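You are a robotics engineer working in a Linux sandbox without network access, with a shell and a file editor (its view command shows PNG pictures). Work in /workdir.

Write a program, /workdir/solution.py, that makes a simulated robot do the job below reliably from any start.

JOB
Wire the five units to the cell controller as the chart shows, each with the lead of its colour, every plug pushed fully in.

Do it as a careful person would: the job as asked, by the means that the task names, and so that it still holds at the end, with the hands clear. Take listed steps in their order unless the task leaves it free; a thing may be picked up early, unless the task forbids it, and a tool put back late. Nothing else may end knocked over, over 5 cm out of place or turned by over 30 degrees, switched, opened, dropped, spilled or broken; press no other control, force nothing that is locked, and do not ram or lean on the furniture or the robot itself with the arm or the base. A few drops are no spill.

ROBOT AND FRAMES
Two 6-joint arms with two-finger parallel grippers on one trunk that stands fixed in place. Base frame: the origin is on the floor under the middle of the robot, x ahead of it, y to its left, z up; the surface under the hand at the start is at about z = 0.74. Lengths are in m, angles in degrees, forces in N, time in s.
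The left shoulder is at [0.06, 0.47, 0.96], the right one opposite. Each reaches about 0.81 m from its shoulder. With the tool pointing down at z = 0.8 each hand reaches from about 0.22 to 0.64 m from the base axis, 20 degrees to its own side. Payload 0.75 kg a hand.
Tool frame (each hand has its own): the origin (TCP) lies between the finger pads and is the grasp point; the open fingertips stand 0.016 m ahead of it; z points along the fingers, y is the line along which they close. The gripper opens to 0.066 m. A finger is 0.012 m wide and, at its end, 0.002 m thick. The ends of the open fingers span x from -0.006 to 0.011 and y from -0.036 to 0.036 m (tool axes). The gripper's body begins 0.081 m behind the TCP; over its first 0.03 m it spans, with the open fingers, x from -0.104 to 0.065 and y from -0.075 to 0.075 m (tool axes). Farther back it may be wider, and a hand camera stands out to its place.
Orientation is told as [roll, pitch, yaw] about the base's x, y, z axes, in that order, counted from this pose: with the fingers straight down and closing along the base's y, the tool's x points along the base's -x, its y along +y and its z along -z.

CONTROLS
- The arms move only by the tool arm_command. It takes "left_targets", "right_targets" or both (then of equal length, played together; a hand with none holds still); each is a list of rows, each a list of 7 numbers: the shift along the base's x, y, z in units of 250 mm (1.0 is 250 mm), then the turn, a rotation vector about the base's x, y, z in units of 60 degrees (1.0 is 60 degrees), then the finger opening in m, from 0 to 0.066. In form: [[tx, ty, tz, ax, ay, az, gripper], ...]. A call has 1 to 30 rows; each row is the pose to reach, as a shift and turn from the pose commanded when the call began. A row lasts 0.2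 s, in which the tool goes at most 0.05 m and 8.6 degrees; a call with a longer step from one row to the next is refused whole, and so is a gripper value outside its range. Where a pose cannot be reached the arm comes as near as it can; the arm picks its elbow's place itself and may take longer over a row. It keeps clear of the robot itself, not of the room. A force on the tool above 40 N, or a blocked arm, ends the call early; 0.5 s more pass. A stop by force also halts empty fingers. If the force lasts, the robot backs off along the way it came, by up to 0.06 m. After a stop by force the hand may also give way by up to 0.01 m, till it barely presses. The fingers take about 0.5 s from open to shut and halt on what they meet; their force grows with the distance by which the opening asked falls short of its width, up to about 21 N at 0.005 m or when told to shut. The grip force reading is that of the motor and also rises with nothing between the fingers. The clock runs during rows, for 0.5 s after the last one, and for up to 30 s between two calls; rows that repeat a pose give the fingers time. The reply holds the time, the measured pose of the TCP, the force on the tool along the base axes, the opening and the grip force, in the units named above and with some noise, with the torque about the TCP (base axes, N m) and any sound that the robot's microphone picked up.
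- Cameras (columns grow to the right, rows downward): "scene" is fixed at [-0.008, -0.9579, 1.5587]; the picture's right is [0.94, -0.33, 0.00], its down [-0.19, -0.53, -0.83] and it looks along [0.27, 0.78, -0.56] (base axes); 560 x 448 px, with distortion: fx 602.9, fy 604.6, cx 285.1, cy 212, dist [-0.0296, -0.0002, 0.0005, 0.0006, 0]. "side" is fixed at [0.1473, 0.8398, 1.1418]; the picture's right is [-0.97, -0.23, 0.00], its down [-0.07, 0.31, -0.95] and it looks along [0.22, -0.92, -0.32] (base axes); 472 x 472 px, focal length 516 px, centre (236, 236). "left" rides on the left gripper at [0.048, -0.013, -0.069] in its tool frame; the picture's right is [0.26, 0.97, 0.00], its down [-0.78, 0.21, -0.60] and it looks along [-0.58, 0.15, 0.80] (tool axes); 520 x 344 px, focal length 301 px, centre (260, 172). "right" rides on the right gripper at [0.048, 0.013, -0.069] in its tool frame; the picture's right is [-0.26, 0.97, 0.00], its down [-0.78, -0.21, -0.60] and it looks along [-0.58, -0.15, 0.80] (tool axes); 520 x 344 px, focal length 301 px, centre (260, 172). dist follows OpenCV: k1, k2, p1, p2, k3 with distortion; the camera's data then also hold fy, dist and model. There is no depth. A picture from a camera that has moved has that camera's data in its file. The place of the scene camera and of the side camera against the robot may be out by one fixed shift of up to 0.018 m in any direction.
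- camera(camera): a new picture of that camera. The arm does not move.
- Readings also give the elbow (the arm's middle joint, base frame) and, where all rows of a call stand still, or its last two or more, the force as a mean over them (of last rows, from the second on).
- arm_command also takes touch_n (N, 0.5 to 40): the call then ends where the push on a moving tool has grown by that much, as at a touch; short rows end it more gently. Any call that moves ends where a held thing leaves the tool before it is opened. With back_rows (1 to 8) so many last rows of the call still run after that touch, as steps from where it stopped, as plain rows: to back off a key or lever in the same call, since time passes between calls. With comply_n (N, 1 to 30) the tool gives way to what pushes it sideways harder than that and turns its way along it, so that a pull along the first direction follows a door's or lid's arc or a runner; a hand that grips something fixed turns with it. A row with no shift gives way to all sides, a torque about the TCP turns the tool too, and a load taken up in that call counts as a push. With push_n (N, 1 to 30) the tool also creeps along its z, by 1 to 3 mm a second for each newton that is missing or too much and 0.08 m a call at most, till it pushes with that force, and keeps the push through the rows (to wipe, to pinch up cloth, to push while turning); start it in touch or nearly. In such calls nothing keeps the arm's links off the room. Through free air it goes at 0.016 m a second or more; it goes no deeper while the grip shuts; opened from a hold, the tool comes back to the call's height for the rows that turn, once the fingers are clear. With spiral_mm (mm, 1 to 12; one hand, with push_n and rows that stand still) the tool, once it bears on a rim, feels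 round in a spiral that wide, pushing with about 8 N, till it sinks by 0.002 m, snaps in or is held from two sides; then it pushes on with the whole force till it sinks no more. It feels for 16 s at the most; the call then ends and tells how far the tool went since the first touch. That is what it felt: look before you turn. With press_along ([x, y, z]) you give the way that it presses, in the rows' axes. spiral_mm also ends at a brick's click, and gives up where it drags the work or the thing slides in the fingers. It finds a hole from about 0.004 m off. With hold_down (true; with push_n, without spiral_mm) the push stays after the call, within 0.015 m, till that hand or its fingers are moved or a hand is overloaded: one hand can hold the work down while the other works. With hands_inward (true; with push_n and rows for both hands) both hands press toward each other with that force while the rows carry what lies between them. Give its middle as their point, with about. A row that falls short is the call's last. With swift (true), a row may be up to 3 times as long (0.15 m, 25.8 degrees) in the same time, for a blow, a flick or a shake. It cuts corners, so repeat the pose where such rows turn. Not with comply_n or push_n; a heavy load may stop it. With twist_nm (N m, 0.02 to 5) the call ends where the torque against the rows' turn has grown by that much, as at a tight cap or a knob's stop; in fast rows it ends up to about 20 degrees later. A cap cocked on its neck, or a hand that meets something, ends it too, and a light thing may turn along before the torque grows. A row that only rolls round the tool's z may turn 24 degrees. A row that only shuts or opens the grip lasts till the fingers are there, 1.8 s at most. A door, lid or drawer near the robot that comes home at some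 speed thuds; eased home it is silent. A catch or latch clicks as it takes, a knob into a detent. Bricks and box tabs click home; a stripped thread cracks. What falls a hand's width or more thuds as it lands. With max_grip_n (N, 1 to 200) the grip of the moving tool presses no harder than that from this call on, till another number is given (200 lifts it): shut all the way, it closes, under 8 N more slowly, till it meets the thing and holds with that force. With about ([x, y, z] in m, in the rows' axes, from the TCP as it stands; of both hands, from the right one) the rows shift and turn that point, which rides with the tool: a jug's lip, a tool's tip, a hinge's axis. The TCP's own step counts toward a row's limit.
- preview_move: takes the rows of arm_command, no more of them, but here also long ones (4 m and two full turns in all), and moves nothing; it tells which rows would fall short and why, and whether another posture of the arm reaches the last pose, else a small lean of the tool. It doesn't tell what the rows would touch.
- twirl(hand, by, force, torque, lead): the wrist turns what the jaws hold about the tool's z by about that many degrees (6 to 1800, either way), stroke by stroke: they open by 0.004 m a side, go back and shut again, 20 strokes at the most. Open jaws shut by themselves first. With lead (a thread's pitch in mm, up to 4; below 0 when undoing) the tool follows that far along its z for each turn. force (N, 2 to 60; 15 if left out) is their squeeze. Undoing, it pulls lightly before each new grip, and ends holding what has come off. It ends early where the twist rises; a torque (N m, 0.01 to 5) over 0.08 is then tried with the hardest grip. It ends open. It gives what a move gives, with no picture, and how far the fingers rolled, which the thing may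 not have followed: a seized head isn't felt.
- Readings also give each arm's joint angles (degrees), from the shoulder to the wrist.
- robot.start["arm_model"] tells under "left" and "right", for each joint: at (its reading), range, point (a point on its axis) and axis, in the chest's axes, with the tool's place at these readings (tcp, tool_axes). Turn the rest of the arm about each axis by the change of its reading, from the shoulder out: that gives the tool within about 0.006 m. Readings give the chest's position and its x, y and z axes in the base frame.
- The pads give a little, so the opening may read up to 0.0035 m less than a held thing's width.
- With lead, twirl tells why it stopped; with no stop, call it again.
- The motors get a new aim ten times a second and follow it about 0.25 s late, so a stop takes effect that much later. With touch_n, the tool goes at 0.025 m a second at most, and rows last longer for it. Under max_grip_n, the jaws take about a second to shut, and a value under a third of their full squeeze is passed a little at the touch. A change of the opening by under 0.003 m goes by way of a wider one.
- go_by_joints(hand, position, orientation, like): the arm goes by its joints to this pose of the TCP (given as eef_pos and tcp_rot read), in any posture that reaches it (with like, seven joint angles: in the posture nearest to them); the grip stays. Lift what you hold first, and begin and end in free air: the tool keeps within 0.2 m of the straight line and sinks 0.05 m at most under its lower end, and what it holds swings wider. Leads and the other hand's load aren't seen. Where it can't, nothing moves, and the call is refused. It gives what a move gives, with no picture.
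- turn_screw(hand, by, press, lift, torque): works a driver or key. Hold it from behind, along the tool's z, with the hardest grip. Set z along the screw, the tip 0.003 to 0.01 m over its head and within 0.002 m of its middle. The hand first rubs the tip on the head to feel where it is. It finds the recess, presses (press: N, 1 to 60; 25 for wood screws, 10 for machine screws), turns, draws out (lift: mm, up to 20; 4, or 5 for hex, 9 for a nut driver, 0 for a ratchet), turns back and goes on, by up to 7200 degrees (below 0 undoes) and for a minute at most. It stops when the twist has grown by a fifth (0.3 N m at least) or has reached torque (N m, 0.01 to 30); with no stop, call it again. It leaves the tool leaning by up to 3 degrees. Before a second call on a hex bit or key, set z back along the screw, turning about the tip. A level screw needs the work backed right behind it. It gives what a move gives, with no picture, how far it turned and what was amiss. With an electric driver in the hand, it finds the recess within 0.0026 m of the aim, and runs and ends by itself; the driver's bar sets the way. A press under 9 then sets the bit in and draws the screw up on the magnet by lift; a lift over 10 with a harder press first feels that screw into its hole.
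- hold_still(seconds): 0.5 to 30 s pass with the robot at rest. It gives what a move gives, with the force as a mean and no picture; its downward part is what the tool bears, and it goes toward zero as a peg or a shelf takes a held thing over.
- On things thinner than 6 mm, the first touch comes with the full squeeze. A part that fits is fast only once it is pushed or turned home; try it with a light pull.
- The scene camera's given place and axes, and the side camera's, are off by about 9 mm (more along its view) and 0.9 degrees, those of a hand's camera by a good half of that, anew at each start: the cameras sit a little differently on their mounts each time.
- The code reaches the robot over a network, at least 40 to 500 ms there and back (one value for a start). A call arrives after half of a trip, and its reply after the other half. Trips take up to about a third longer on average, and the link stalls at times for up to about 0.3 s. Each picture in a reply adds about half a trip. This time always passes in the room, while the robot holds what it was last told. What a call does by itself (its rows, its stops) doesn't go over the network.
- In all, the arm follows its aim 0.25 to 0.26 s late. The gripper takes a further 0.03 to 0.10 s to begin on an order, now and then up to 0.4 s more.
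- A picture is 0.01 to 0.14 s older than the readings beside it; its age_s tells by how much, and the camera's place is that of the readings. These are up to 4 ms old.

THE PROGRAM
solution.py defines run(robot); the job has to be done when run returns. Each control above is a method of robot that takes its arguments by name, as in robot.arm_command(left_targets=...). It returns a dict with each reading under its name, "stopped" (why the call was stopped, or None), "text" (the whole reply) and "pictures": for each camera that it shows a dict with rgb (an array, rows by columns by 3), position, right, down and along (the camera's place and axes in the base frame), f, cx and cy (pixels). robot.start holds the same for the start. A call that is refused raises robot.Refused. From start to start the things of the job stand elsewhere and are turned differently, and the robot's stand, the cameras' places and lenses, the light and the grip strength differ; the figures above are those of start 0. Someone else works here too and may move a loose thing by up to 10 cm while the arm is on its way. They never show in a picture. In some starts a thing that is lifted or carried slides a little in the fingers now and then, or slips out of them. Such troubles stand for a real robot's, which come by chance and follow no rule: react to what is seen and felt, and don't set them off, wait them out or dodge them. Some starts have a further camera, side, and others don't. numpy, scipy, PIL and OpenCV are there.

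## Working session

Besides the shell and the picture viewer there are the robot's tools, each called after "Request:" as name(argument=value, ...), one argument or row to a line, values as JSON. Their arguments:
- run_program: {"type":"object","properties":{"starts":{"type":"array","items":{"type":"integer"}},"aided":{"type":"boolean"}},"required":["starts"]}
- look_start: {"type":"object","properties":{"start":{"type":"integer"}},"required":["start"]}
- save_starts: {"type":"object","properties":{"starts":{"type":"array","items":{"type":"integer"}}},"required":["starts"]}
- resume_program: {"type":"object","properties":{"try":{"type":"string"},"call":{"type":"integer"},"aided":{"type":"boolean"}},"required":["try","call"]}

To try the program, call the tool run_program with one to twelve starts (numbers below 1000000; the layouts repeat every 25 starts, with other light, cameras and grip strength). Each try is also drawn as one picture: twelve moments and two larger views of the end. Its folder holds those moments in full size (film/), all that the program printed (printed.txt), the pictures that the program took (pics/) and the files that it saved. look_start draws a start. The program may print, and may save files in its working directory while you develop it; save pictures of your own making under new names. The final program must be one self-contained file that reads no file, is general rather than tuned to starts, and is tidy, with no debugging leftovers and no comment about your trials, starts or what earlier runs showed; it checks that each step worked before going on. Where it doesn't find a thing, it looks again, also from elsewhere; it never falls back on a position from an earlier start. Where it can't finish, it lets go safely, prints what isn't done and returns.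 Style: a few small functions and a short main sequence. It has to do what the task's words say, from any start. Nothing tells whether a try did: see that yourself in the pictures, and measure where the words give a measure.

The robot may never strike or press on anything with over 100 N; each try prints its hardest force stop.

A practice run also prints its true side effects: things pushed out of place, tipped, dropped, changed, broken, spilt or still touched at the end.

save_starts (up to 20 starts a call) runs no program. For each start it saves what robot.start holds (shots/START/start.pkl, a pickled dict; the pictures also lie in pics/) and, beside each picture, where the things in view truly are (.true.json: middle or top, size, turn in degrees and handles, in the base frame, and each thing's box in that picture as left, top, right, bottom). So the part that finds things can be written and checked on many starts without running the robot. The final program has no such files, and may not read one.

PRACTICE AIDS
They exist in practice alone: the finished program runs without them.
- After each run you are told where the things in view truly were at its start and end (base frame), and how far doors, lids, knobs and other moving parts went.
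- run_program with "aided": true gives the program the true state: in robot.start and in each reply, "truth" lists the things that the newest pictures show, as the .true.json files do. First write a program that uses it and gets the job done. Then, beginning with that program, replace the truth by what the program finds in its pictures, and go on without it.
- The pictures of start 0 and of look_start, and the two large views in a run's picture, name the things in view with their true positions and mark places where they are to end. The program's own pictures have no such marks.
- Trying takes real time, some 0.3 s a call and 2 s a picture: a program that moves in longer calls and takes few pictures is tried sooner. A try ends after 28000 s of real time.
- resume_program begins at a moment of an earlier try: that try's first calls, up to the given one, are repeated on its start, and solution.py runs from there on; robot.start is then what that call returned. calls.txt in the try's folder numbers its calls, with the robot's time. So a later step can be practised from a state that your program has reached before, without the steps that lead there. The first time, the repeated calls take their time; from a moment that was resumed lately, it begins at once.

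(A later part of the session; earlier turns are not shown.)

```bash
cd /workdir && cat src/g_job.py
```

```text
# ---------------------------------------------------------------- looking

# Places of the left hand's camera in the base frame; the right hand's are opposite.
HIGH_EYE, FRONT_EYE, CHART_EYE = (0.28, 0.25, 1.13), (0.28, 0.17, 1.0), (0.26, 0.12, 1.12)
SWEEP = [(-0.09, y) for y in (0.2, -0.2, 0.05, -0.33, 0.33, -0.05)]
SWEEP += [(x, y) for x in (-0.22, -0.03) for y in (0.08, -0.08, 0.3, -0.3)]
SOCKET_VIEWS = (0.27, 0.075, -0.075, -0.275)
# The opening of fingers that hold a plug: at least, and at most by its faces or by its edges.
LEAST_WIDTH, FLAT_WIDTH, EDGE_WIDTH = 0.012, 0.0158, 0.0208


class Loose:
    """A plug that was seen lying on the table; only a close look gives it the full score of 1."""

    def __init__(self, colour, plug, score, fresh=True):
        self.colour, self.plug, self.score, self.fresh = colour, plug, score, fresh


class Cell:
    """The two arms, what the chart asks for, and where the plugs and leads are."""

    def __init__(self, robot):
        self.sounds = []
        self.arms = [Arm(robot, name, self.sounds) for name in ("left", "right")]
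        self.wiring, self.order, self.ways = {}, None, {}
        self.loose, self.leads, self.drawn_out = [], [], set()
        # Moves that come first: a socket, the socket over whose plug its own is carried, and to which side.
        self.untwists = []
        # How well a sighting has to score, and the places where a close look found no plug.
        self.least_score, self.mistaken = 0.45, []
        # For each plugged socket: its plug's pose, how that was brought in, and how deep it is.
        self.filled, self.used, self.depths = {}, {}, {}
        # A socket is listed each time its plug was put aside, a step with it failed, or it was pushed again.
        self.moved, self.failed, self.pushed = [], [], []

    def empty(self, colour=None):
        """The sockets that still want a plug, from left to right."""
        sockets = [name for name in self.wiring if name not in self.filled and colour in (None, self.wiring[name])]
        return sorted(sockets, key=lambda name: -SOCKETS[name])

    def not_home(self):
        """How many plugs sit loosely in their sockets: each snaps as it goes home and pops as it comes out."""
        return len(self.filled) - self.sounds.count("snap") + self.sounds.count("pop")

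    def doubtful(self):
        """The sockets whose plugs should get another push, the likeliest to stand out first."""
        depths = {name: self.depths[name] + 0.002 * self.pushed.count(name) for name in self.filled}
        enough = PIN_LENGTH + 0.001 if self.not_home() > 0 else HOME_DEPTH
        return sorted((name for name in depths if depths[name] < enough), key=depths.get)

    def ends(self):
        """The loose plug for each empty socket; a lead's left plug goes to its left socket."""
        items = sorted(self.loose, key=lambda item: -item.plug[1, 3])
        return {socket: item for colour in COLOURS
                for socket, item in zip(self.empty(colour), [item for item in items if item.colour == colour])}

    def nearer_arm(self, y):
        return self.arms[0 if y + self.arms[0].state[1] > 0 else 1]

    def look(self, arm):
        """A picture from an arm's camera, which also updates that arm's calibration."""
        view = arm.view()
        for plug in self.filled.values():
            hide_plug(view, plug)
        arm.locate(view, [name for name in SOCKETS if name not in self.filled])
        return view

    def ways_into(self, socket):
        """Each arm and grasp that can plug this socket, as (cost, arm, pitch, roll)."""
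        if socket not in self.ways:
            ways = [(*best_roll(arm, socket, pitch), arm, pitch) for arm in self.arms for pitch in PITCHES]
            self.ways[socket] = [(cost, arm, pitch, roll) for cost, roll, arm, pitch in ways if cost < np.inf]
        return self.ways[socket]

    def best_way(self, plug, socket):
        """The easiest way to bring a lying plug straight into a socket."""
        ways = [(cost + pick_cost(arm, plug, pitch, self.filled), arm, pitch, roll)
                for cost, arm, pitch, roll in self.ways_into(socket)]
        return min(ways, key=lambda way: way[0])


def travel(arm, goal, last=(0, 0, 0)):
    """Go to a pose by way of the free room in front of the equipment, ending with the given step."""
    ends = [arm.tool(), shifted(goal, -np.array(last))]
    start, end = (shifted(end, (min(-0.075 - end[0, 3], 0), 0, max(0.085 - end[2, 3], 0))) for end in ends)
    if not arm.move(start, *arm.way_round(start, end), end, ends[1], goal, pace=0.04):
        raise Trouble("the arm was stopped on its way")


def look_from(arm, eye, target, above):
    arm.opening = WIDE
    travel(arm, aimed(arm, eye, np.array(target), above))


def raise_arm(arm):
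    """Bring an arm high up on its own side, unless it is there."""
    if norm(arm.in_base(arm.tool() @ arm.mount) * (1, arm.side, 1) - HIGH_EYE) > 0.04:
        look_from(arm, HIGH_EYE, (-0.09, 0.2 * arm.side, 0), 14 * DEG)


def make_room(cell, arm):
    raise_arm(cell.arms[arm is cell.arms[0]])


def sockets_agree(view, count, reach):
    """Whether so many sockets, of both the units and the controller, show just where they are expected."""
    seen = {name for name in SOCKETS if find_socket(view, name, reach) is not None}
    return bool(len(seen) >= count and seen & set(UNITS) and seen & set(PORTS))


def first_fit(arm, y):
    """Calibrate an arm afresh from a view of the sockets near y; True if it worked."""
    arm.state, arm.cover = FIRST_GUESS.copy(), np.diag(FIRST_DOUBT ** 2)
    look_from(arm, FRONT_EYE, (0, y, SOCKET_HEIGHT), 17 * DEG)
    view = arm.view()
    x, y, yaw = guess_bench(view)
    for dx, dy in block([0, 0.025, -0.025], [0, 0.025, -0.025, 0.05, -0.05], [0])[:, :2]:
        arm.state = FIRST_GUESS + np.r_[x + dx, y + dy, 0, yaw, np.zeros(12)]
        arm.cover, arm.looked_from = np.diag(FIRST_DOUBT ** 2), arm.tool()
        arm.locate(view, SOCKETS)
        if sockets_agree(view, 5, 0.001):
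            return True
    return False


def find_equipment(arm):
    """Calibrate an arm from near by, and go on in short steps up to its high place."""
    for y in (0.1, 0.02, 0.16, -0.05, 0.06, 0.22):
        if first_fit(arm, y * arm.side):
            agreed = 0
            for share in (1 / 4, 1 / 3, 1 / 2, 1):
                high = aimed(arm, HIGH_EYE, np.array([-0.03, 0.2 * arm.side, 0]), 14 * DEG)
                arm.move(shifted(arm.tool(), share * gap(high, arm.tool())))
                view = arm.view()
                arm.locate(view, SOCKETS)
                agreed += sockets_agree(view, 3, 0.002)
            if agreed >= 2:
                return
    raise Trouble("the equipment was not found")


def read_chart(cell):
    """Look at the chart, with either hand and turning to its middle, till all its lines are plain."""
    target = (0.2, -cell.arms[0].state[1], 0.13)
    for arm in cell.arms[::-1] * 3:
        make_room(cell, arm)
        look_from(arm, CHART_EYE, target, 17 * DEG)
        view = arm.view()
        sheet = find_chart(view)
        wiring = chart_wiring(view, sheet)
        if wiring:
            return wiring
        target = apply(sheet, (0, 0, 0.145))
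    raise Trouble("the chart could not be read")


def note_plugs(cell, view):
    """Keep the loose plugs and the leads that a picture shows."""
    def trust(item):
        shows = sample(view.clear, view.pixels(apply(item.plug, PLUG_PARTS[0]))).min() > 0.99
        return item.score + (0.15 if item.fresh else -0.4 * shows)

    for colour in COLOURS:
        cell.leads.append((colour, lead_points(view, colour)))
        known = [item for item in cell.loose if item.colour == colour]
        cell.loose = [item for item in cell.loose if item.colour != colour]
        for plug, score in lying_plugs(view, colour, cell.least_score) if cell.empty(colour) else []:
            score -= 0.12 * sum(norm(gap(other, plug)[:3]) < 0.015 for other in cell.mistaken)
            same = [item for item in known if norm(gap(item.plug, plug)[:3]) < 0.02]
            if score > cell.least_score and not any(item.fresh and item.score > score for item in same):
                known = [item for item in known if item not in same] + [Loose(colour, plug, score)]
        cell.loose += sorted(known, key=trust, reverse=True)[:len(cell.empty(colour))]


def look_over(cell, x, y):
    arm = cell.nearer_arm(y)
    make_room(cell, arm)
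    look_from(arm, HIGH_EYE, (x, y, 0), 14 * DEG)
    view = cell.look(arm)
    note_plugs(cell, view)
    return view


def find_links(cell):
    """Leads that lie linked would pull each other out: plan to carry their neighbouring plugs over each other."""
    for x, y in SWEEP:
        if len(cell.loose) < len(cell.empty()):
            look_over(cell, x, y)
    plugs = {name: item.plug for name, item in cell.ends().items()}
    for left, right in pairwise(sorted(plugs, key=lambda name: -plugs[name][1, 3])):
        one, other = cell.wiring[left], cell.wiring[right]
        ys = plugs[left][1, 3], plugs[right][1, 3]
        ends = cell.empty(one)[::-1], cell.empty(other)
        if (left, right) == (ends[0][0], ends[1][0]) and ys[0] - ys[1] < 0.16 and {*ends[0], *ends[1]} <= set(plugs):
            leads = [(cell.wiring[names[0]], [plugs[name] for name in names]) for names in ends]
            twist = twist_of(look_over(cell, -0.28, np.mean(ys)), *leads)
            if twist >= 2:
                cell.untwists += [(right, left, 1), (left, right, 1)]
            if twist <= -2:
                cell.untwists[:0] = [(left, right, -1), (right, left, -1)]


def plan_move(cell, plugs):
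    """As next_move, but linked leads are freed first."""
    while cell.untwists:
        socket, other, side = cell.untwists[0]
        if socket in plugs and other in plugs and not cell.moved:
            return socket, plugs[other][1, 3] + side * 0.035
        cell.untwists, cell.moved = cell.untwists[1:] if cell.moved else [], []
    cell.order = cell.order or lead_order(cell.wiring, plugs)
    return next_move(cell.wiring, cell.order, plugs, cell.moved)


def next_job(cell):
    """Look over the table till the plug that is to be moved next has just been seen."""
    sweep, cell.leads = list(SWEEP), []
    for item in cell.loose:
        item.fresh = item.score == 1
    for _ in range(2 * len(SWEEP)):
        if len(cell.loose) < len(cell.empty()) and sweep:
            look_over(cell, *sweep.pop(0))
            continue
        ends = cell.ends()
        if not ends:
            break
        least = min(cell.failed.count(name) // 6 for name in ends)
        plugs = {name: item.plug for name, item in ends.items() if cell.failed.count(name) // 6 == least}
        socket, stop = plan_move(cell, plugs)
        if ends[socket].fresh:
            return ends[socket], socket, stop
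        cell.loose.remove(ends[socket])
        look_over(cell, *plugs[socket][:2, 3])
    cell.least_score = max(cell.least_score - 0.05, 0.3)
    raise Trouble("no loose plug was found")


def see_lying(cell, view, colour, guess, reach):
    """Measure a lying plug anew, from close by."""
    plug, fit = track_lying(view, colour, guess, reach)
    if fit < 0.52:
        cell.mistaken.append(guess)
        raise Trouble(f"the {colour} plug is not where it was")
    return plug


def see_held(cell, arm, colour):
    """Measure how the plug sits in the fingers, leaving out a roll between them; gives the picture."""
    def track(roll):
        guess = arm.tool() @ arm.held @ pose(turn=(roll, 0, 0))
        plug, fit = track_plug(view, colour, guess, HELD_DOUBT, (0.005, 0, 0.005, 0, 15 * DEG, 0))
        return plug @ pose(turn=(-roll, 0, 0)), fit

    if not LEAST_WIDTH < arm.width < EDGE_WIDTH:
        raise Trouble(f"the {colour} plug is not held")
    view = cell.look(arm)
    view.clear[:] = 1
    rolls = [0] if arm.width < FLAT_WIDTH else np.radians([12, -12, 23, -23, 34, -34, 45])
    plug, fit = max(map(track, rolls), key=lambda item: item[1])
    if fit < 0.45:
        raise Trouble(f"the {colour} plug sits badly in the fingers")
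    arm.held = inv(arm.tool()) @ plug
    return view


def see_seated(cell, view, socket):
    """Note how deep a socket's plug is in, or that the socket is empty."""
    if find_socket(view, socket, 0.004) is not None:
        del cell.filled[socket]
        return
    guess = seat(socket, cell.used[socket][2])
    plug, fit = track_plug(view, cell.wiring[socket], guess, SEATED_DOUBT, (0.008, 0, 0, 30 * DEG, 0, 0))
    cell.depths[socket] = np.clip(tip_in(socket, plug)[0], 0.002, PIN_LENGTH) if fit > 0.5 else 0.008


def check_sockets(cell):
    """Look at every plugged socket, to find those whose plug has come out or stands out."""
    for y in SOCKET_VIEWS:
        sockets = [name for name in cell.filled if y == min(SOCKET_VIEWS, key=lambda at: abs(at - SOCKETS[name]))]
        if sockets:
            arm = cell.nearer_arm(y)
            make_room(cell, arm)
            look_from(arm, FRONT_EYE, (0, y, SOCKET_HEIGHT), 17 * DEG)
            view = arm.show_plugs(cell.look(arm))
            for name in sockets:
                see_seated(cell, view, name)


# ---------------------------------------------------------------- handling

# For one attempt after the other: where the shut fingers come down over a plug, where they
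# then grip it, and their opening on the way there. A snug one passes inside a lead beside the plug.
GRASPS = [((0, 0, 0.017), (0, 0, 0), OPEN), ((0, 0.004, 0.016), (0, 0, 0.003), SNUG),
          ((0, 0, 0.024), (0, 0, 0.0035), OPEN), ((0, -0.004, 0.015), (-0.006, 0, 0.003), SNUG),
          ((0, 0, 0.014), (0.002, 0, 0.0035), OPEN)]
AIM_SHIFTS = [(0, 0), (0, 0.0012), (0, -0.0012), (0.0012, 0), (-0.0012, 0), (0, 0.0024)]
PUSHES = [(0.008, 6), (0.010, 9), (0.0115, 12), (0.0125, 15), (0.0135, 17)]
HOME_DEPTH, LOOSE_DEPTH, TAUT_SPAN, GENTLE_GRIP, MOST_STEPS = 0.0087, 0.0075, 0.40, 5, 60


def move_plug(arm, *plugs, **how):
    """Carry the held plug through these poses."""
    return arm.move(*[plug @ inv(arm.held) for plug in plugs], **how)


def close_on(arm, plug, hand, widest=FLAT_WIDTH):
    """Come down on a plug and shut the fingers: gently, and hard only if they hold nothing else. True if so."""
    arm.move(shifted(hand, (0, 0, 0.006)), pace=0.006)
    arm.move(hand, pace=0.006)
    if arm.tool()[2, 3] > hand[2, 3] + 0.006:
        return False
    if norm(gap(hand, arm.tool())[:3]) > 0.0018:
        arm.move(hand, pace=0.006)
    held = inv(arm.tool()) @ plug
    arm.held = pose(held[:3, 3] * (1, 0, 1), (0, np.arctan2(-held[2, 0], held[0, 0]), 0))
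    for _ in range(2):
        if arm.width > widest:
            arm.grip(0.0, GENTLE_GRIP)
    if arm.width < widest + 0.001:
        arm.grip(0.0)
    return LEAST_WIDTH < arm.width < widest


def let_go(arm, opening=NARROW):
    arm.move(arm.tool(), push=0)
    arm.grip(opening)
    arm.held = None
    arm.move(arm.tool() @ CLEAR_OF_PLUG, pace=0.012)
< truncated lines 330-341 >
...3, 3])
            back = np.clip(arm.in_base(ahead @ grasp(pitch) @ CLEAR_OF_PLUG @ arm.mount)[0] - BODY_FRONT, 0, 0.12)
            cost = pick_cost(arm, spot, pitch, cell.filled) + pitch / (6 * DEG) + ((0.12 - back) / 0.04) ** 2
            yield cost + crowd + doubt, arm, pitch, spot, shifted(ahead, (-back, -0.05 * spot[1, 0], 0))


def pull_back(cell, item):
    """Draw a plug that can't be gripped back over the table by its lead, which also turns its pin ahead."""
    ways = [way for way in pinches(cell, look_over(cell, *item.plug[:2, 3]), item) if way[0] < 4 * TOO_HARD]
    if not ways:
        raise Trouble(f"the {item.colour} lead is out of reach")
    _, arm, pitch, spot, goal = min(ways, key=lambda way: way[0])
    make_room(cell, arm)
    arm.opening = PINCH
    travel(arm, spot @ grasp(pitch) @ pose((0, 0, -0.05)), (0, 0, -0.015))
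    spot = onto_lead(cell.look(arm), item.colour, spot)
    start, end = (shifted(at @ grasp(pitch), (0, 0, 0.014)) for at in (spot, goal))
    arm.settle(start, 0.002)
    arm.move(shifted(spot @ grasp(pitch), (0, 0, -0.0018)), pace=0.004)
    arm.move(arm.tool(), push=0)
    arm.grip(0.0, 2 * GENTLE_GRIP)
    if arm.width > 0.0007:
        arm.move(start, *arm.way_round(start, end), end, shifted(end, (0, 0, -0.012)), pace=0.012)
    else:
        cell.mistaken.append(spot)
    let_go(arm, PINCH)


def approach(cell, arm, item, pitch, choosy):
    """Bring the open hand over a lying plug, and measure the plug from there."""
    make_room(cell, arm)
    cell.loose.remove(item)
    arm.opening = OPEN
    travel(arm, item.plug @ grasp(pitch) @ pose((0.012, 0, -0.055)), (0, 0, -0.015))
    view = cell.look(arm)
    plug = upright(see_lying(cell, view, item.colour, item.plug, 0.012))
    if dip_of(plug) > dip_of(item.plug) + 14 * DEG:
        cell.loose.append(Loose(item.colour, plug, 1))
        raise Trouble(f"the {item.colour} plug hangs nose down")
    if not right_way_round(view, item.colour, plug):
        cell.loose.append(Loose(item.colour, levelled(end_for_end(plug)), 1))
        raise Trouble(f"the {item.colour} plug lies the other way round")
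    if choosy and leads_at(view, item.colour, plug, ON_TOP).mean() > 0.08 and arm.in_base(plug)[0] > BODY_FRONT + 0.15:
        pull_back(cell, Loose(item.colour, levelled(plug), 1))
        raise Trouble(f"another lead lay across the {item.colour} plug")
    return plug


def caught_lead(cell, arm, colour, strict):
    """Whether another lead has come up with the held plug: on top of it, or staying beside it as the hand moves."""
    def leads_seen():
        view = arm.show_plugs(see_held(cell, arm, colour))
        plug = arm.tool() @ arm.held
        plain = before_table(view, *apply(plug, BESIDE).T[::2])
        return leads_at(view, colour, plug, ON_TOP), leads_at(view, colour, plug, BESIDE) * plain

    top, beside = leads_seen()
    for step in ((0, 0.025, 0.02), (0, -0.05, 0.005)):
        if top.mean() > 0.1 or beside.mean() < 0.05 or not strict:
            return top.mean() > 0.1
        arm.move(shifted(arm.tool(), step))
        beside = np.minimum(beside, leads_seen()[1])
    return beside.mean() > 0.05


def pick(cell, arm, item, pitch, attempt):
    """Take a lying plug up, and no other lead with it.

    The fingers come down shut and open just over the plug, which parts the leads
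    above it, and the plug is drawn back from under those on its pin before it is lifted.
    """
    over, shift, opening = GRASPS[attempt % len(GRASPS)]
    plug = approach(cell, arm, item, pitch, attempt < 2)
    arm.grip(0.001)
    arm.move(plug @ pose(over) @ pose((0, 0, plug[2, 3] - PLUG_HALF)) @ grasp(pitch), pace=0.01)
    arm.grip(OPEN)
    seen = see_lying(cell, cell.look(arm), item.colour, plug, 0.006)
    plug, on_edge = upright(seen), abs(seen[2, 1]) > 0.15
    hand = plug @ pose(shift) @ grasp(pitch)
    if opening == SNUG and not on_edge:
        arm.settle(shifted(hand, (0, 0, 0.013)), 0.0008)
        arm.grip(opening)
    if not close_on(arm, plug, hand, EDGE_WIDTH if on_edge else FLAT_WIDTH):
        let_go(arm, OPEN)
        raise Trouble(f"the {item.colour} plug could not be gripped")
    move_plug(arm, plug @ pose((-0.016, 0, 0.002)), plug @ pose((-0.016, 0, 0.035)), pace=0.012)
    if caught_lead(cell, arm, item.colour, attempt < 5):
        lay_down(cell, arm, item.colour, levelled(plug) @ pose((0, 0.012 * (-1) ** attempt, 0)))
        raise Trouble(f"another lead was caught with the {item.colour} plug")


def draw_out(cell, arm, colour, y):
    """Before a loose lead is first carried over others toward y, lift it till nearly taut.

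    That draws it from under any lead that lies on it, which it would otherwise wrap and drag along.
    """
    start = (arm.tool() @ arm.held)[1, 3]
    mates = [item.plug for item in cell.loose if item.colour == colour]
    others = [item.plug[1, 3] for item in cell.loose if item.colour != colour] + [SOCKETS[name] for name in cell.filled]
    due = cell.order and min((cell.wiring[name] for name in cell.empty()), key=cell.order.index) == colour
    if due and mates and colour not in cell.drawn_out and any(min(start, y) < at < max(start, y) for at in others):
        cell.drawn_out.add(colour)
        for at in start + arm.side * np.arange(0, 0.3, 0.03):
            height = np.sqrt(max(TAUT_SPAN ** 2 - norm(mates[0][:2, 3] - (STOP_X, at)) ** 2, 0.01))
            top = flat_pose(STOP_X, at, height, 0) @ inv(arm.held)
            if arm.strain(top) < TOO_HARD:
                travel(arm, top)
                return


def lay_down(cell, arm, colour, spot):
    """Lower the held plug onto the table and let go."""
    for height in (0.008, 0.0005):
        move_plug(arm, shifted(spot, (0, 0, height)), pace=0.008)
    let_go(arm)
    cell.loose.append(Loose(colour, spot, 0.5, fresh=False))


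def set_down(cell, arm, colour, spot):
    """Carry the held plug to a spot on the table and lay it down."""
    travel(arm, shifted(spot, (0, 0, 0.03)) @ inv(arm.held), (0, 0, -0.015))
    see_held(cell, arm, colour)
    lay_down(cell, arm, colour, spot)


def spots_near(y):
    grid = block(np.arange(-0.21, -0.08, 0.02), y + np.arange(-0.14, 0.145, 0.014), np.radians([-25, 0, 25]))
    return [flat_pose(x, to, PLUG_HALF, yaw) for x, to, yaw in grid]


def spots_beside(view, item, side):
    """Places along a lying plug and its lead, on one side of them."""
    line = [item.plug @ pose((x, 0, 0)) for x in (0.04, 0.02, 0)] + follow_lead(view, item.colour, item.plug, 10)[0]
    return [levelled(at) @ pose((0, side * offset, 0)) for at in line for offset in (0.022, 0.028, 0.035, 0.045)]


def free_spot(cell, arm, item, pitch, socket, y, spots=None):
    """A free place near y that this arm reaches and from which the plug can be brought into the socket."""
    plugs = [other.plug for other in cell.loose if other is not item]
    taken = np.vstack([points for colour, points in cell.leads if colour != item.colour]
                      + [apply(plug, PLUG_AND_TAIL) for plug in plugs])
    fences = [plug[1, 3] for plug in plugs] + [SOCKETS[name] for name in cell.empty(item.colour) if name != socket]
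    leads = KDTree(taken[:, :2])
    taker = min(cell.ways_into(socket), key=lambda way: way[0])[1]

    @lru_cache
    def outlook(to):
        lying = {name: end.plug for name, end in cell.ends().items()} | {socket: item.plug}
        return tangle(cell.wiring, cell.order, lying, cell.moved, [(socket, to)]) if cell.order else 0

    def rough_cost(spot):
        x, to = spot[:2, 3]
        room = (abs(apply(inv(spot), taken)[:, :2]) - (0.028, 0.018)).max(1).min(initial=1)
        crosses = leads.query(np.linspace(item.plug[:2, 3], (x, to), 30))[0].min() < 0.004
        return ((max(0.012 - room, 0) / 0.008) ** 2 + 3 * crosses + arm.stretch(spot) + min(taker.stretch(spot), 3)
                + sum(lane_cost(spot, name) for name in cell.wiring if name != socket) + 6 * outlook(to)
                + 3 * sum(min(y, to) < fence < max(y, to) for fence in fences)
                + ((to - y) / 0.05) ** 2 + ((x - item.plug[0, 3]) / 0.15) ** 2 + (yaw_of(spot) / (40 * DEG)) ** 2)

    spots = [spot for spot in spots or spots_near(y) if arm.in_base(spot)[0] > BODY_FRONT + 0.09 and spot[0, 3] < -0.06]
    return min(sorted(spots, key=rough_cost)[:16], key=lambda spot: rough_cost(spot)
               + pick_cost(arm, spot, pitch, cell.filled) + min(cell.best_way(spot, socket)[0], 2 * TOO_HARD))


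def put_aside(cell, item, socket, y):
    """Move a plug to a free place near y."""
    goal = flat_pose(STOP_X, y, PLUG_HALF, 0)
    ways = [(pick_cost(arm, item.plug, pitch, cell.filled) + arm.stretch(goal), arm, pitch)
            for arm in cell.arms for pitch in (*PITCHES, *STEEP_PITCHES)]
    cost, arm, pitch = min(ways, key=lambda way: way[0])
    if cost == np.inf:
        pull_back(cell, item)
        raise Trouble(f"the {item.colour} plug was out of reach")
    make_room(cell, arm)
    look_from(arm, HIGH_EYE, goal[:3, 3], 14 * DEG)
    view = cell.look(arm)
    cell.leads += [(colour, lead_points(view, colour)) for colour in COLOURS]
    spots = cell.untwists and spots_beside(view, cell.ends()[cell.untwists[0][1]], cell.untwists[0][2])
    spot = free_spot(cell, arm, item, pitch, socket, y, spots)
    pick(cell, arm, item, pitch, cell.failed.count(socket))
    draw_out(cell, arm, item.colour, y)
    set_down(cell, arm, item.colour, spot)
    cell.moved.append(socket)


def enter(cell, arm, socket, roll, aim):
    """Line the held plug up by sight and feel for the hole; True if the pin went in."""
    def step(depth, above=0.0, push=None):
        plug = shifted(seat(socket, roll, depth), (0, aim[0], aim[1] + above))
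        move_plug(arm, plug, pace=0.006 if push is None else 0.002, push=push)
        return tip_in(socket, arm.tool() @ arm.held)

    colour = cell.wiring[socket]
    step(-0.018, 0.003)
    see_held(cell, arm, colour)
    step(-0.011, 0.0015)
    step(-0.006, 0.0005)
    see_held(cell, arm, colour)
    if norm(step(-0.002)[1:] - aim) < 0.0012:
        step(0.005, push=3)
        see_held(cell, arm, colour)
        if tip_in(socket, arm.tool() @ arm.held)[0] > 0.0026:
            return True
    step(-0.012)
    step(-0.028, 0.005)
    return False


def push_home(cell, arm, socket, roll):
    """Push harder step by step till the plug has snapped in and the push is firm, and let go."""
    before = cell.not_home()
    for index, (goal, push) in enumerate(PUSHES):
        snapped = cell.not_home() < max(before, 1) and index > 0
        if snapped and norm(arm.force) > 27:
            break
        if not move_plug(arm, seat(socket, roll, goal), pace=0.002, push=push) or snapped:
            break
    let_go(arm)
    cell.depths[socket] = PIN_LENGTH if cell.not_home() < max(before, 1) else 0.004


def plug_in(cell, arm, socket, pitch, roll):
    """Bring the held plug before its socket, into it and home; False if it is still in the hand."""
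    travel(arm, shifted(seat(socket, roll, -0.04), (0, 0, 0.008)) @ inv(arm.held), (0.015, 0, -0.008))
    see_held(cell, arm, cell.wiring[socket])
    if clearance(seat(socket, roll) @ inv(arm.held), EQUIPMENT) < 0:
        return False
    if not any(enter(cell, arm, socket, roll, aim) for aim in AIM_SHIFTS):
        return False
    cell.filled[socket], cell.used[socket], cell.depths[socket] = seat(socket, roll), (arm, pitch, roll), 0.0
    push_home(cell, arm, socket, roll)
    return True


def push_again(cell, socket):
    """Grip a plug that may stand out of its socket, and push it home."""
    cell.pushed.append(socket)
    arm, pitch, roll = cell.used[socket]
    make_room(cell, arm)
    arm.opening = NARROW
    travel(arm, seat(socket, roll) @ grasp(pitch) @ CLEAR_OF_PLUG, (0.008, 0, -0.012))
    see_seated(cell, arm.show_plugs(cell.look(arm)), socket)
    if socket in cell.filled:
        plug = seat(socket, roll, cell.depths[socket])
        if not close_on(arm, plug, plug @ grasp(pitch), EDGE_WIDTH):
            let_go(arm)
            raise Trouble(f"the plug in {socket} could not be gripped")
        push_home(cell, arm, socket, roll)


def wire_one(cell):
    """Take one loose plug into its socket, or a step toward that."""
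    item, socket, stop = next_job(cell)
    cost, arm, pitch, roll = cell.best_way(item.plug, socket)
    try:
        if cell.failed.count(socket) % 6 == 3:
            pull_back(cell, item)
            raise Trouble(f"the {item.colour} plug had to be moved by its lead")
        if stop is not None or cost > TOO_HARD:
            put_aside(cell, item, socket, (item.plug[1, 3] + SOCKETS[socket]) / 2 if stop is None else stop)
            return
        pick(cell, arm, item, pitch, cell.failed.count(socket))
        draw_out(cell, arm, item.colour, SOCKETS[socket])
        if not plug_in(cell, arm, socket, pitch, roll):
            set_down(cell, arm, item.colour, free_spot(cell, arm, item, pitch, socket, SOCKETS[socket]))
            raise Trouble(f"the {item.colour} plug did not go into {socket}")
    except Trouble:
        cell.failed.append(socket)
        raise


def recover(cell):
    """Lay down what a hand still holds, and open it."""
    for arm in cell.arms:
        if arm.held is not None and arm.width > 0.008:
            plug = shifted(arm.tool() @ arm.held, (-0.02, 0, 0))
            spot = flat_pose(min(plug[0, 3], -0.1), plug[1, 3], PLUG_HALF, yaw_of(plug))
            move_plug(arm, plug, shifted(spot, (0, 0, 0.035)), shifted(spot, (0, 0, 0.002)), pace=0.008)
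        if arm.held is not None:
            let_go(arm, OPEN)


def wire_all(cell):
    """Plug one socket after the other; look at them all after any pop, and when nothing is left to do."""
    pops_checked, all_checked = 0, False
    for _ in range(MOST_STEPS):
        try:
            if cell.sounds.count("pop") > pops_checked or not (cell.doubtful() or cell.empty() or all_checked):
                pops_checked = cell.sounds.count("pop")
                check_sockets(cell)
                all_checked = True
            elif cell.doubtful():
                all_checked = False
                push_again(cell, cell.doubtful()[0])
            elif cell.empty():
                all_checked = False
                wire_one(cell)
            else:
                break
        except FAULTS as trouble:
            print("Trying again:", trouble)
            recover(cell)
    unwired = cell.empty() + [name for name in cell.filled if cell.depths[name] < LOOSE_DEPTH]
    if unwired:
        raise Trouble(f"no plug is fully in at {', '.join(unwired)}")


def run(robot):
    cell = Cell(robot)
    try:
        for arm in cell.arms:
            make_room(cell, arm)
            find_equipment(arm)
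        cell.wiring = read_chart(cell)
        with suppress(*FAULTS):
            find_links(cell)
        wire_all(cell)
    except FAULTS as trouble:
        print("Not done:", trouble)
    for arm in cell.arms:
        with suppress(*FAULTS):
            raise_arm(arm)
```

```bash
cd /workdir && sed -n 326,346p src/g_job.py; cat dev/log.py; cat dev/short.py; cat tools/pl.py; cat tools/jobs.py
```

```text
    arm.move(arm.tool(), push=0)
    arm.grip(opening)
    arm.held = None
    arm.move(arm.tool() @ CLEAR_OF_PLUG, pace=0.012)


def pinches(cell, view, item):
    """The ways to pinch a lying plug's lead and draw it back, as (cost, arm, pitch, from where, to where)."""
    others = np.vstack([lead_points(view, colour) for colour in COLOURS if colour != item.colour])
    spots, scores = follow_lead(view, item.colour, item.plug, 26)
    for index, spot in enumerate(spots[5:], 5):
        crowd = (max(0.02 - norm(others[:, :2] - spot[:2, 3], axis=1).min(initial=1), 0) / 0.005) ** 2
        missed = sum(norm(gap(other, spot)[:3]) < 0.015 for other in cell.mistaken)
        doubt = 15 * (scores[index] < 0.5) + 4 * missed + index / 5
        for arm, pitch in product(cell.arms, np.radians([0, 15, 30])):
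            ahead = pose(spot[:3, 3])
            back = np.clip(arm.in_base(ahead @ grasp(pitch) @ CLEAR_OF_PLUG @ arm.mount)[0] - BODY_FRONT, 0, 0.12)
            cost = pick_cost(arm, spot, pitch, cell.filled) + pitch / (6 * DEG) + ((0.12 - back) / 0.04) ** 2
            yield cost + crowd + doubt, arm, pitch, spot, shifted(ahead, (-back, -0.05 * spot[1, 0], 0))




# ---- development logging (not part of the final program)
import pickle, time, traceback
np.set_printoptions(precision=1, suppress=True, linewidth=200)
U = np.r_[[1000] * 3, [1 / DEG] * 3]
say = print
OUT = open('log.txt', 'w')
def print(*a):
    say(*a, file=OUT, flush=True)
    if not str(a[0]).startswith((' ', '==')): say('[%s]' % LAST.get('call'), *a)
LOG = {'views': [], 'moves': [], 'events': []}
LAST = {'t': [], 'time': 0}
def six(T): return gap(T, np.eye(4)) * U
def wrap(owner, name, after=None, before=None):
    f = owner[name] if isinstance(owner, dict) else getattr(owner, name)
    def g(*a, **k):
        b = before(*a, **k) if before else None
        r = f(*a, **k)
        if after: after(r, b, *a, **k)
        return r
    owner.__setitem__(name, g) if isinstance(owner, dict) else setattr(owner, name, g)
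G = globals()
def _view(v, b, arm):
    v.n = len(LOG['views'])
    LOG['views'].append(dict(n=v.n, arm=arm.name, call=LAST.get('call'), white=arm.white, camera=v.camera, mount=arm.mount, width=arm.width, held=arm.held,
                             focal=v.focal, centre=v.centre, seen=v.seen, plugs=[], state=arm.state, joints=arm.joints, truth=LAST['t']))
wrap(Arm, 'view', _view)
def _locate(r, b, arm, v, *a):
    LOG['views'][v.n].update(camera=v.camera, seen=v.seen, state=arm.state)
    print(' look', v.n, arm.name[0], 'call', LAST.get('call'), 'seen', len(v.seen), 'corr', gap(arm.tool(), arm.tool(b)) * U, 'w %.1f' % (arm.width * 1000))
wrap(Arm, 'locate', _locate, lambda arm, *a: arm.state.copy())
def _track(r, b, view, colour, guess, doubt, *a):
    kind = 'lying' if doubt is LYING_DOUBT else 'held' if doubt is HELD_DOUBT else 'seated'
    LOG['views'][view.n]['plugs'].append((colour, r[0], r[1], kind, guess))
    t = sorted((t for t in LAST['t'] if t['name'] == colour + ' plug'), key=lambda t: norm(np.array(t['centre'][:2]) - LAST['bench'][:2] - r[0][:2, 3]))
    print('   ' + kind, colour, six(r[0]), 'tip', apply(r[0], (PIN_TIP, 0, 0)) * 1000, '%.2f' % r[1], 'd', six(inv(guess) @ r[0]), *([t[0]['centre'], t[0]['yaw'], t[0]['tilt']] if t else []))
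def _tl(r, b, view, colour, guess, reach):
    LAST['quiet'] = False; _track(r, b, view, colour, guess, LYING_DOUBT)
wrap(G, 'track_plug', lambda *a: None if LAST.get('quiet') else _track(*a))
wrap(G, 'track_lying', _tl, lambda *a: LAST.update(quiet=True))
wrap(G, 'twist_of', lambda r, b, v, *a: print('TWIST' if abs(r) > 1 else ' twist', r, v.n, [x[0] for x in a]))
wrap(G, 'lead_order', lambda r, b, *a: print('== order', r))
wrap(G, 'next_job', lambda r, b, cell: print('== job', r[1], r[2], 'loose', *['%s(%d %d %d)' % (i.colour[:3], *six(i.plug)[[0, 1, 5]]) for i in cell.loose]))
wrap(G, 'check_sockets', lambda r, b, cell: print('CHECKED', cell.not_home(), cell.empty(), {k: round(float(v) * 1000, 1) for k, v in cell.depths.items()}))
def _lying(r, b, view, colour, least):
    LAST['quiet'] = False
    LOG['views'][view.n]['plugs'] += [(colour, p, s, 'survey', None) for p, s in r]
    if r: print('   survey', colour, *['(%d %d %d) %.2f' % (*six(p)[[0, 1, 5]], s) for p, s in r])
wrap(G, 'lying_plugs', _lying, lambda *a: LAST.update(quiet=True))
def _move(r, b, arm, *goals, **k):
    print('     move', arm.name[0], '' if r else 'STOPPED', k.get('push', ''), gap(arm.tool(), goals[-1]) * U, 'q', (arm.joints[2:] / DEG).round(), 'F', arm.force)
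    LOG['moves'].append(dict(arm=arm.name, q0=b[0], slack0=b[1], q=arm.joints, cmd=arm.solve(arm.command, arm.joints)[0], goal=arm.joints_for(goals[-1], arm.joints)[0], k=k, ok=r, F=arm.force, T=LAST['T'], n=len(goals)))
wrap(Arm, 'move', _move, lambda arm, *a, **k: (arm.joints, arm.slack))
def _read(r, b, arm, reply):
    LAST['T'] = reply[arm.name + '_ft_torque']; LAST['bench'] = arm.state[:2]; LAST['time'] = reply['t']
    if reply.get('stopped'): print('STOP', reply['stopped'])
    for k in reply:
        if 'sound' in k or 'heard' in k: print(' SOUND', k, reply[k]) if reply[k] == 'snap' else print('SOUND', reply[k])
wrap(Arm, 'read', _read)
def _grip(r, b, arm, o, f=''): print('     grip', o, f, 'w %.1f' % (arm.width * 1000))
wrap(Arm, 'grip', _grip)
def _say(name):
    def b(*a, **k):
        print('==', name, 't=%.0f' % LAST['time'], 'call', LAST.get('call'), *[x.name if isinstance(x, Arm) else (x.colour, six(x.plug)[[0, 1, 5]].round().tolist()) if isinstance(x, Loose) else six(x) if isinstance(x, np.ndarray) and x.shape == (4, 4) else round(x / DEG) if isinstance(x, float) else x for x in a if not isinstance(x, (Cell, np.ndarray)) or np.shape(x) == (4, 4)])
    if name in G: wrap(G, name, None, b)
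for _n in ('pick', 'plug_in', 'set_down', 'next_job', 'enter', 'push_home', 'recover', 'push_again', 'check_sockets', 'put_aside', 'read_chart', 'pull_back', 'draw_out', 'first_fit', 'find_links'): _say(_n)
_tb = recover
def recover(cell):
    print('   ' + traceback.format_exc()[-600:].replace('\n', '\n   ')); _tb(cell)
_run = run
def run(robot):
    LAST['call'] = 0
    class Spy:
        start = robot.start; Refused = robot.Refused
        def __getattr__(self, name):
            def f(**k):
                r = getattr(robot, name)(**k); LAST['call'] += 1
                if name == 'camera':
                    LAST['t'] = r.get('truth') or []
                    if r.get('heard'): print('SOUND in camera', r['heard'])
                return r
            return f
    t0 = time.time()
    try: _run(Spy())
    finally:
        pickle.dump(LOG, open('log.pkl', 'wb')); OUT.close(); say('sim s', round(LAST['time']), 'calls', LAST['call'], 'real s', round(time.time() - t0), 'cpu', round(time.process_time()))
_wire_all = wire_all
class Enough(Exception): pass
def lead_order(*a): raise Enough
def wire_all(cell):
    try: _wire_all(cell)
    except Enough: pass
    if LAST.get('linked'):
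        for y in (0.25, 0.08, -0.08, -0.25):
            look_over(cell, -0.22, y)
        print('LOOSE', *['%s(%d %d %d)' % (i.colour[:3], *six(i.plug)[[0, 1, 5]]) for i in cell.loose])
wrap(G, 'find_links', lambda r, b, cell: LAST.update(linked=bool(cell.untwists)))
import glob,re,sys,time
exec(open('tools/lib.py').read())
W={'SUPPLY':'red','24 V':'red','STOP':'yellow','IN 2':'yellow','DOOR':'blue','IN 1':'blue','LAMP':'green','OUT 3':'green','HORN':'black','OUT 1':'black'}
def states():
    if os.path.exists('/tmp/lay.pkl'): return pickle.load(open('/tmp/lay.pkl','rb'))
    S={}
    for f in sorted(glob.glob('runs/0[12]*/log.txt'),reverse=True):
        lay=int(re.search(r'start(\d+)',f)[1])%25
        if lay in S: continue
        j=next((x for x in open(f) if x.startswith('== job')),'')
        it=[(c,*map(int,v)) for c,*v in re.findall(r'(\w\w\w)\((-?\d+) (-?\d+) (-?\d+)\)',j)]
        if len(it)==10:
            P={}
            for c in COLOURS:
                so=sorted([n for n in W if W[n]==c],key=lambda n:-SOCKETS[n])
                for n,t in zip(so,sorted([t for t in it if t[0]==c[:3]],key=lambda t:-t[2])): P[n]=flat_pose(t[1]*MM,t[2]*MM,PLUG_HALF,t[3]*DEG)
            S[lay]=P,-pickle.load(open(f[:-3]+'pkl','rb'))['views'][12]['state'][1]
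    pickle.dump(S,open('/tmp/lay.pkl','wb')); return S
def seq(plan,P):
    lying,moved,out=dict(P),[],[]
    while lying:
        s,y=plan.next_move(lying,moved); moved.append(s); del lying[s]; out.append(s.replace(' ','')+('' if y is None else '@%d'%(y*1000)))
        if y is not None: lying[s]=flat_pose(STOP_X,y,PLUG_HALF,0)
    return ' '.join(out)
if __name__=='__main__':
    for lay,(P,m) in sorted(states().items()):
        t=time.time(); p=best_plan(W,P,m)
        print(lay,'m%d'%(m*1000),'%.1f'%p.effort(P),' '.join('%s%d/%d'%(c[:1] if c!='black' else 'k',*[y*1000 for y in p.places(c,P)[::-1]]) for c in p.ends),'%.1fs'%(time.time()-t)); print('     ',seq(p,P))
import sys,re
for r in sys.argv[1:]:
    out=[]
    for l in open('runs/'+r.replace('_','_start')+'/log.txt'):
        if l.startswith('== order'): out.append('ORDER '+' '.join(re.findall(r"'(\w\w\w)",l)))
        elif l.startswith('TWIST'): out.append(l.strip())
        elif l.startswith('== job'):
            m=re.match(r'== job (.*?) (None|[-\d.e]+) ',l); job=m[1]+('' if m[2]=='None' else '@%d'%(float(m[2])*1000))
        elif l.startswith('== pick'):
            m=re.search(r"call (\d+) (\w)\w+ \('(\w\w\w)\w*', \[(.*?), (.*?),",l); out.append('c%s %s %s(%d,%d)>%s'%(m[1],m[2],m[3],float(m[4]),float(m[5]),job))
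        elif l.startswith('== set_down'):
            v=re.search(r'\[(.*?)\]',l)[1].split(); out[-1]+='=(%d,%d)'%(float(v[0]),float(v[1]))
        elif l.startswith('Trying'): out.append('!'+l[14:].strip()[4:])
        elif l.startswith('SOUND'): out.append(l.strip())
    print(r,' | '.join(out),'\n')
```

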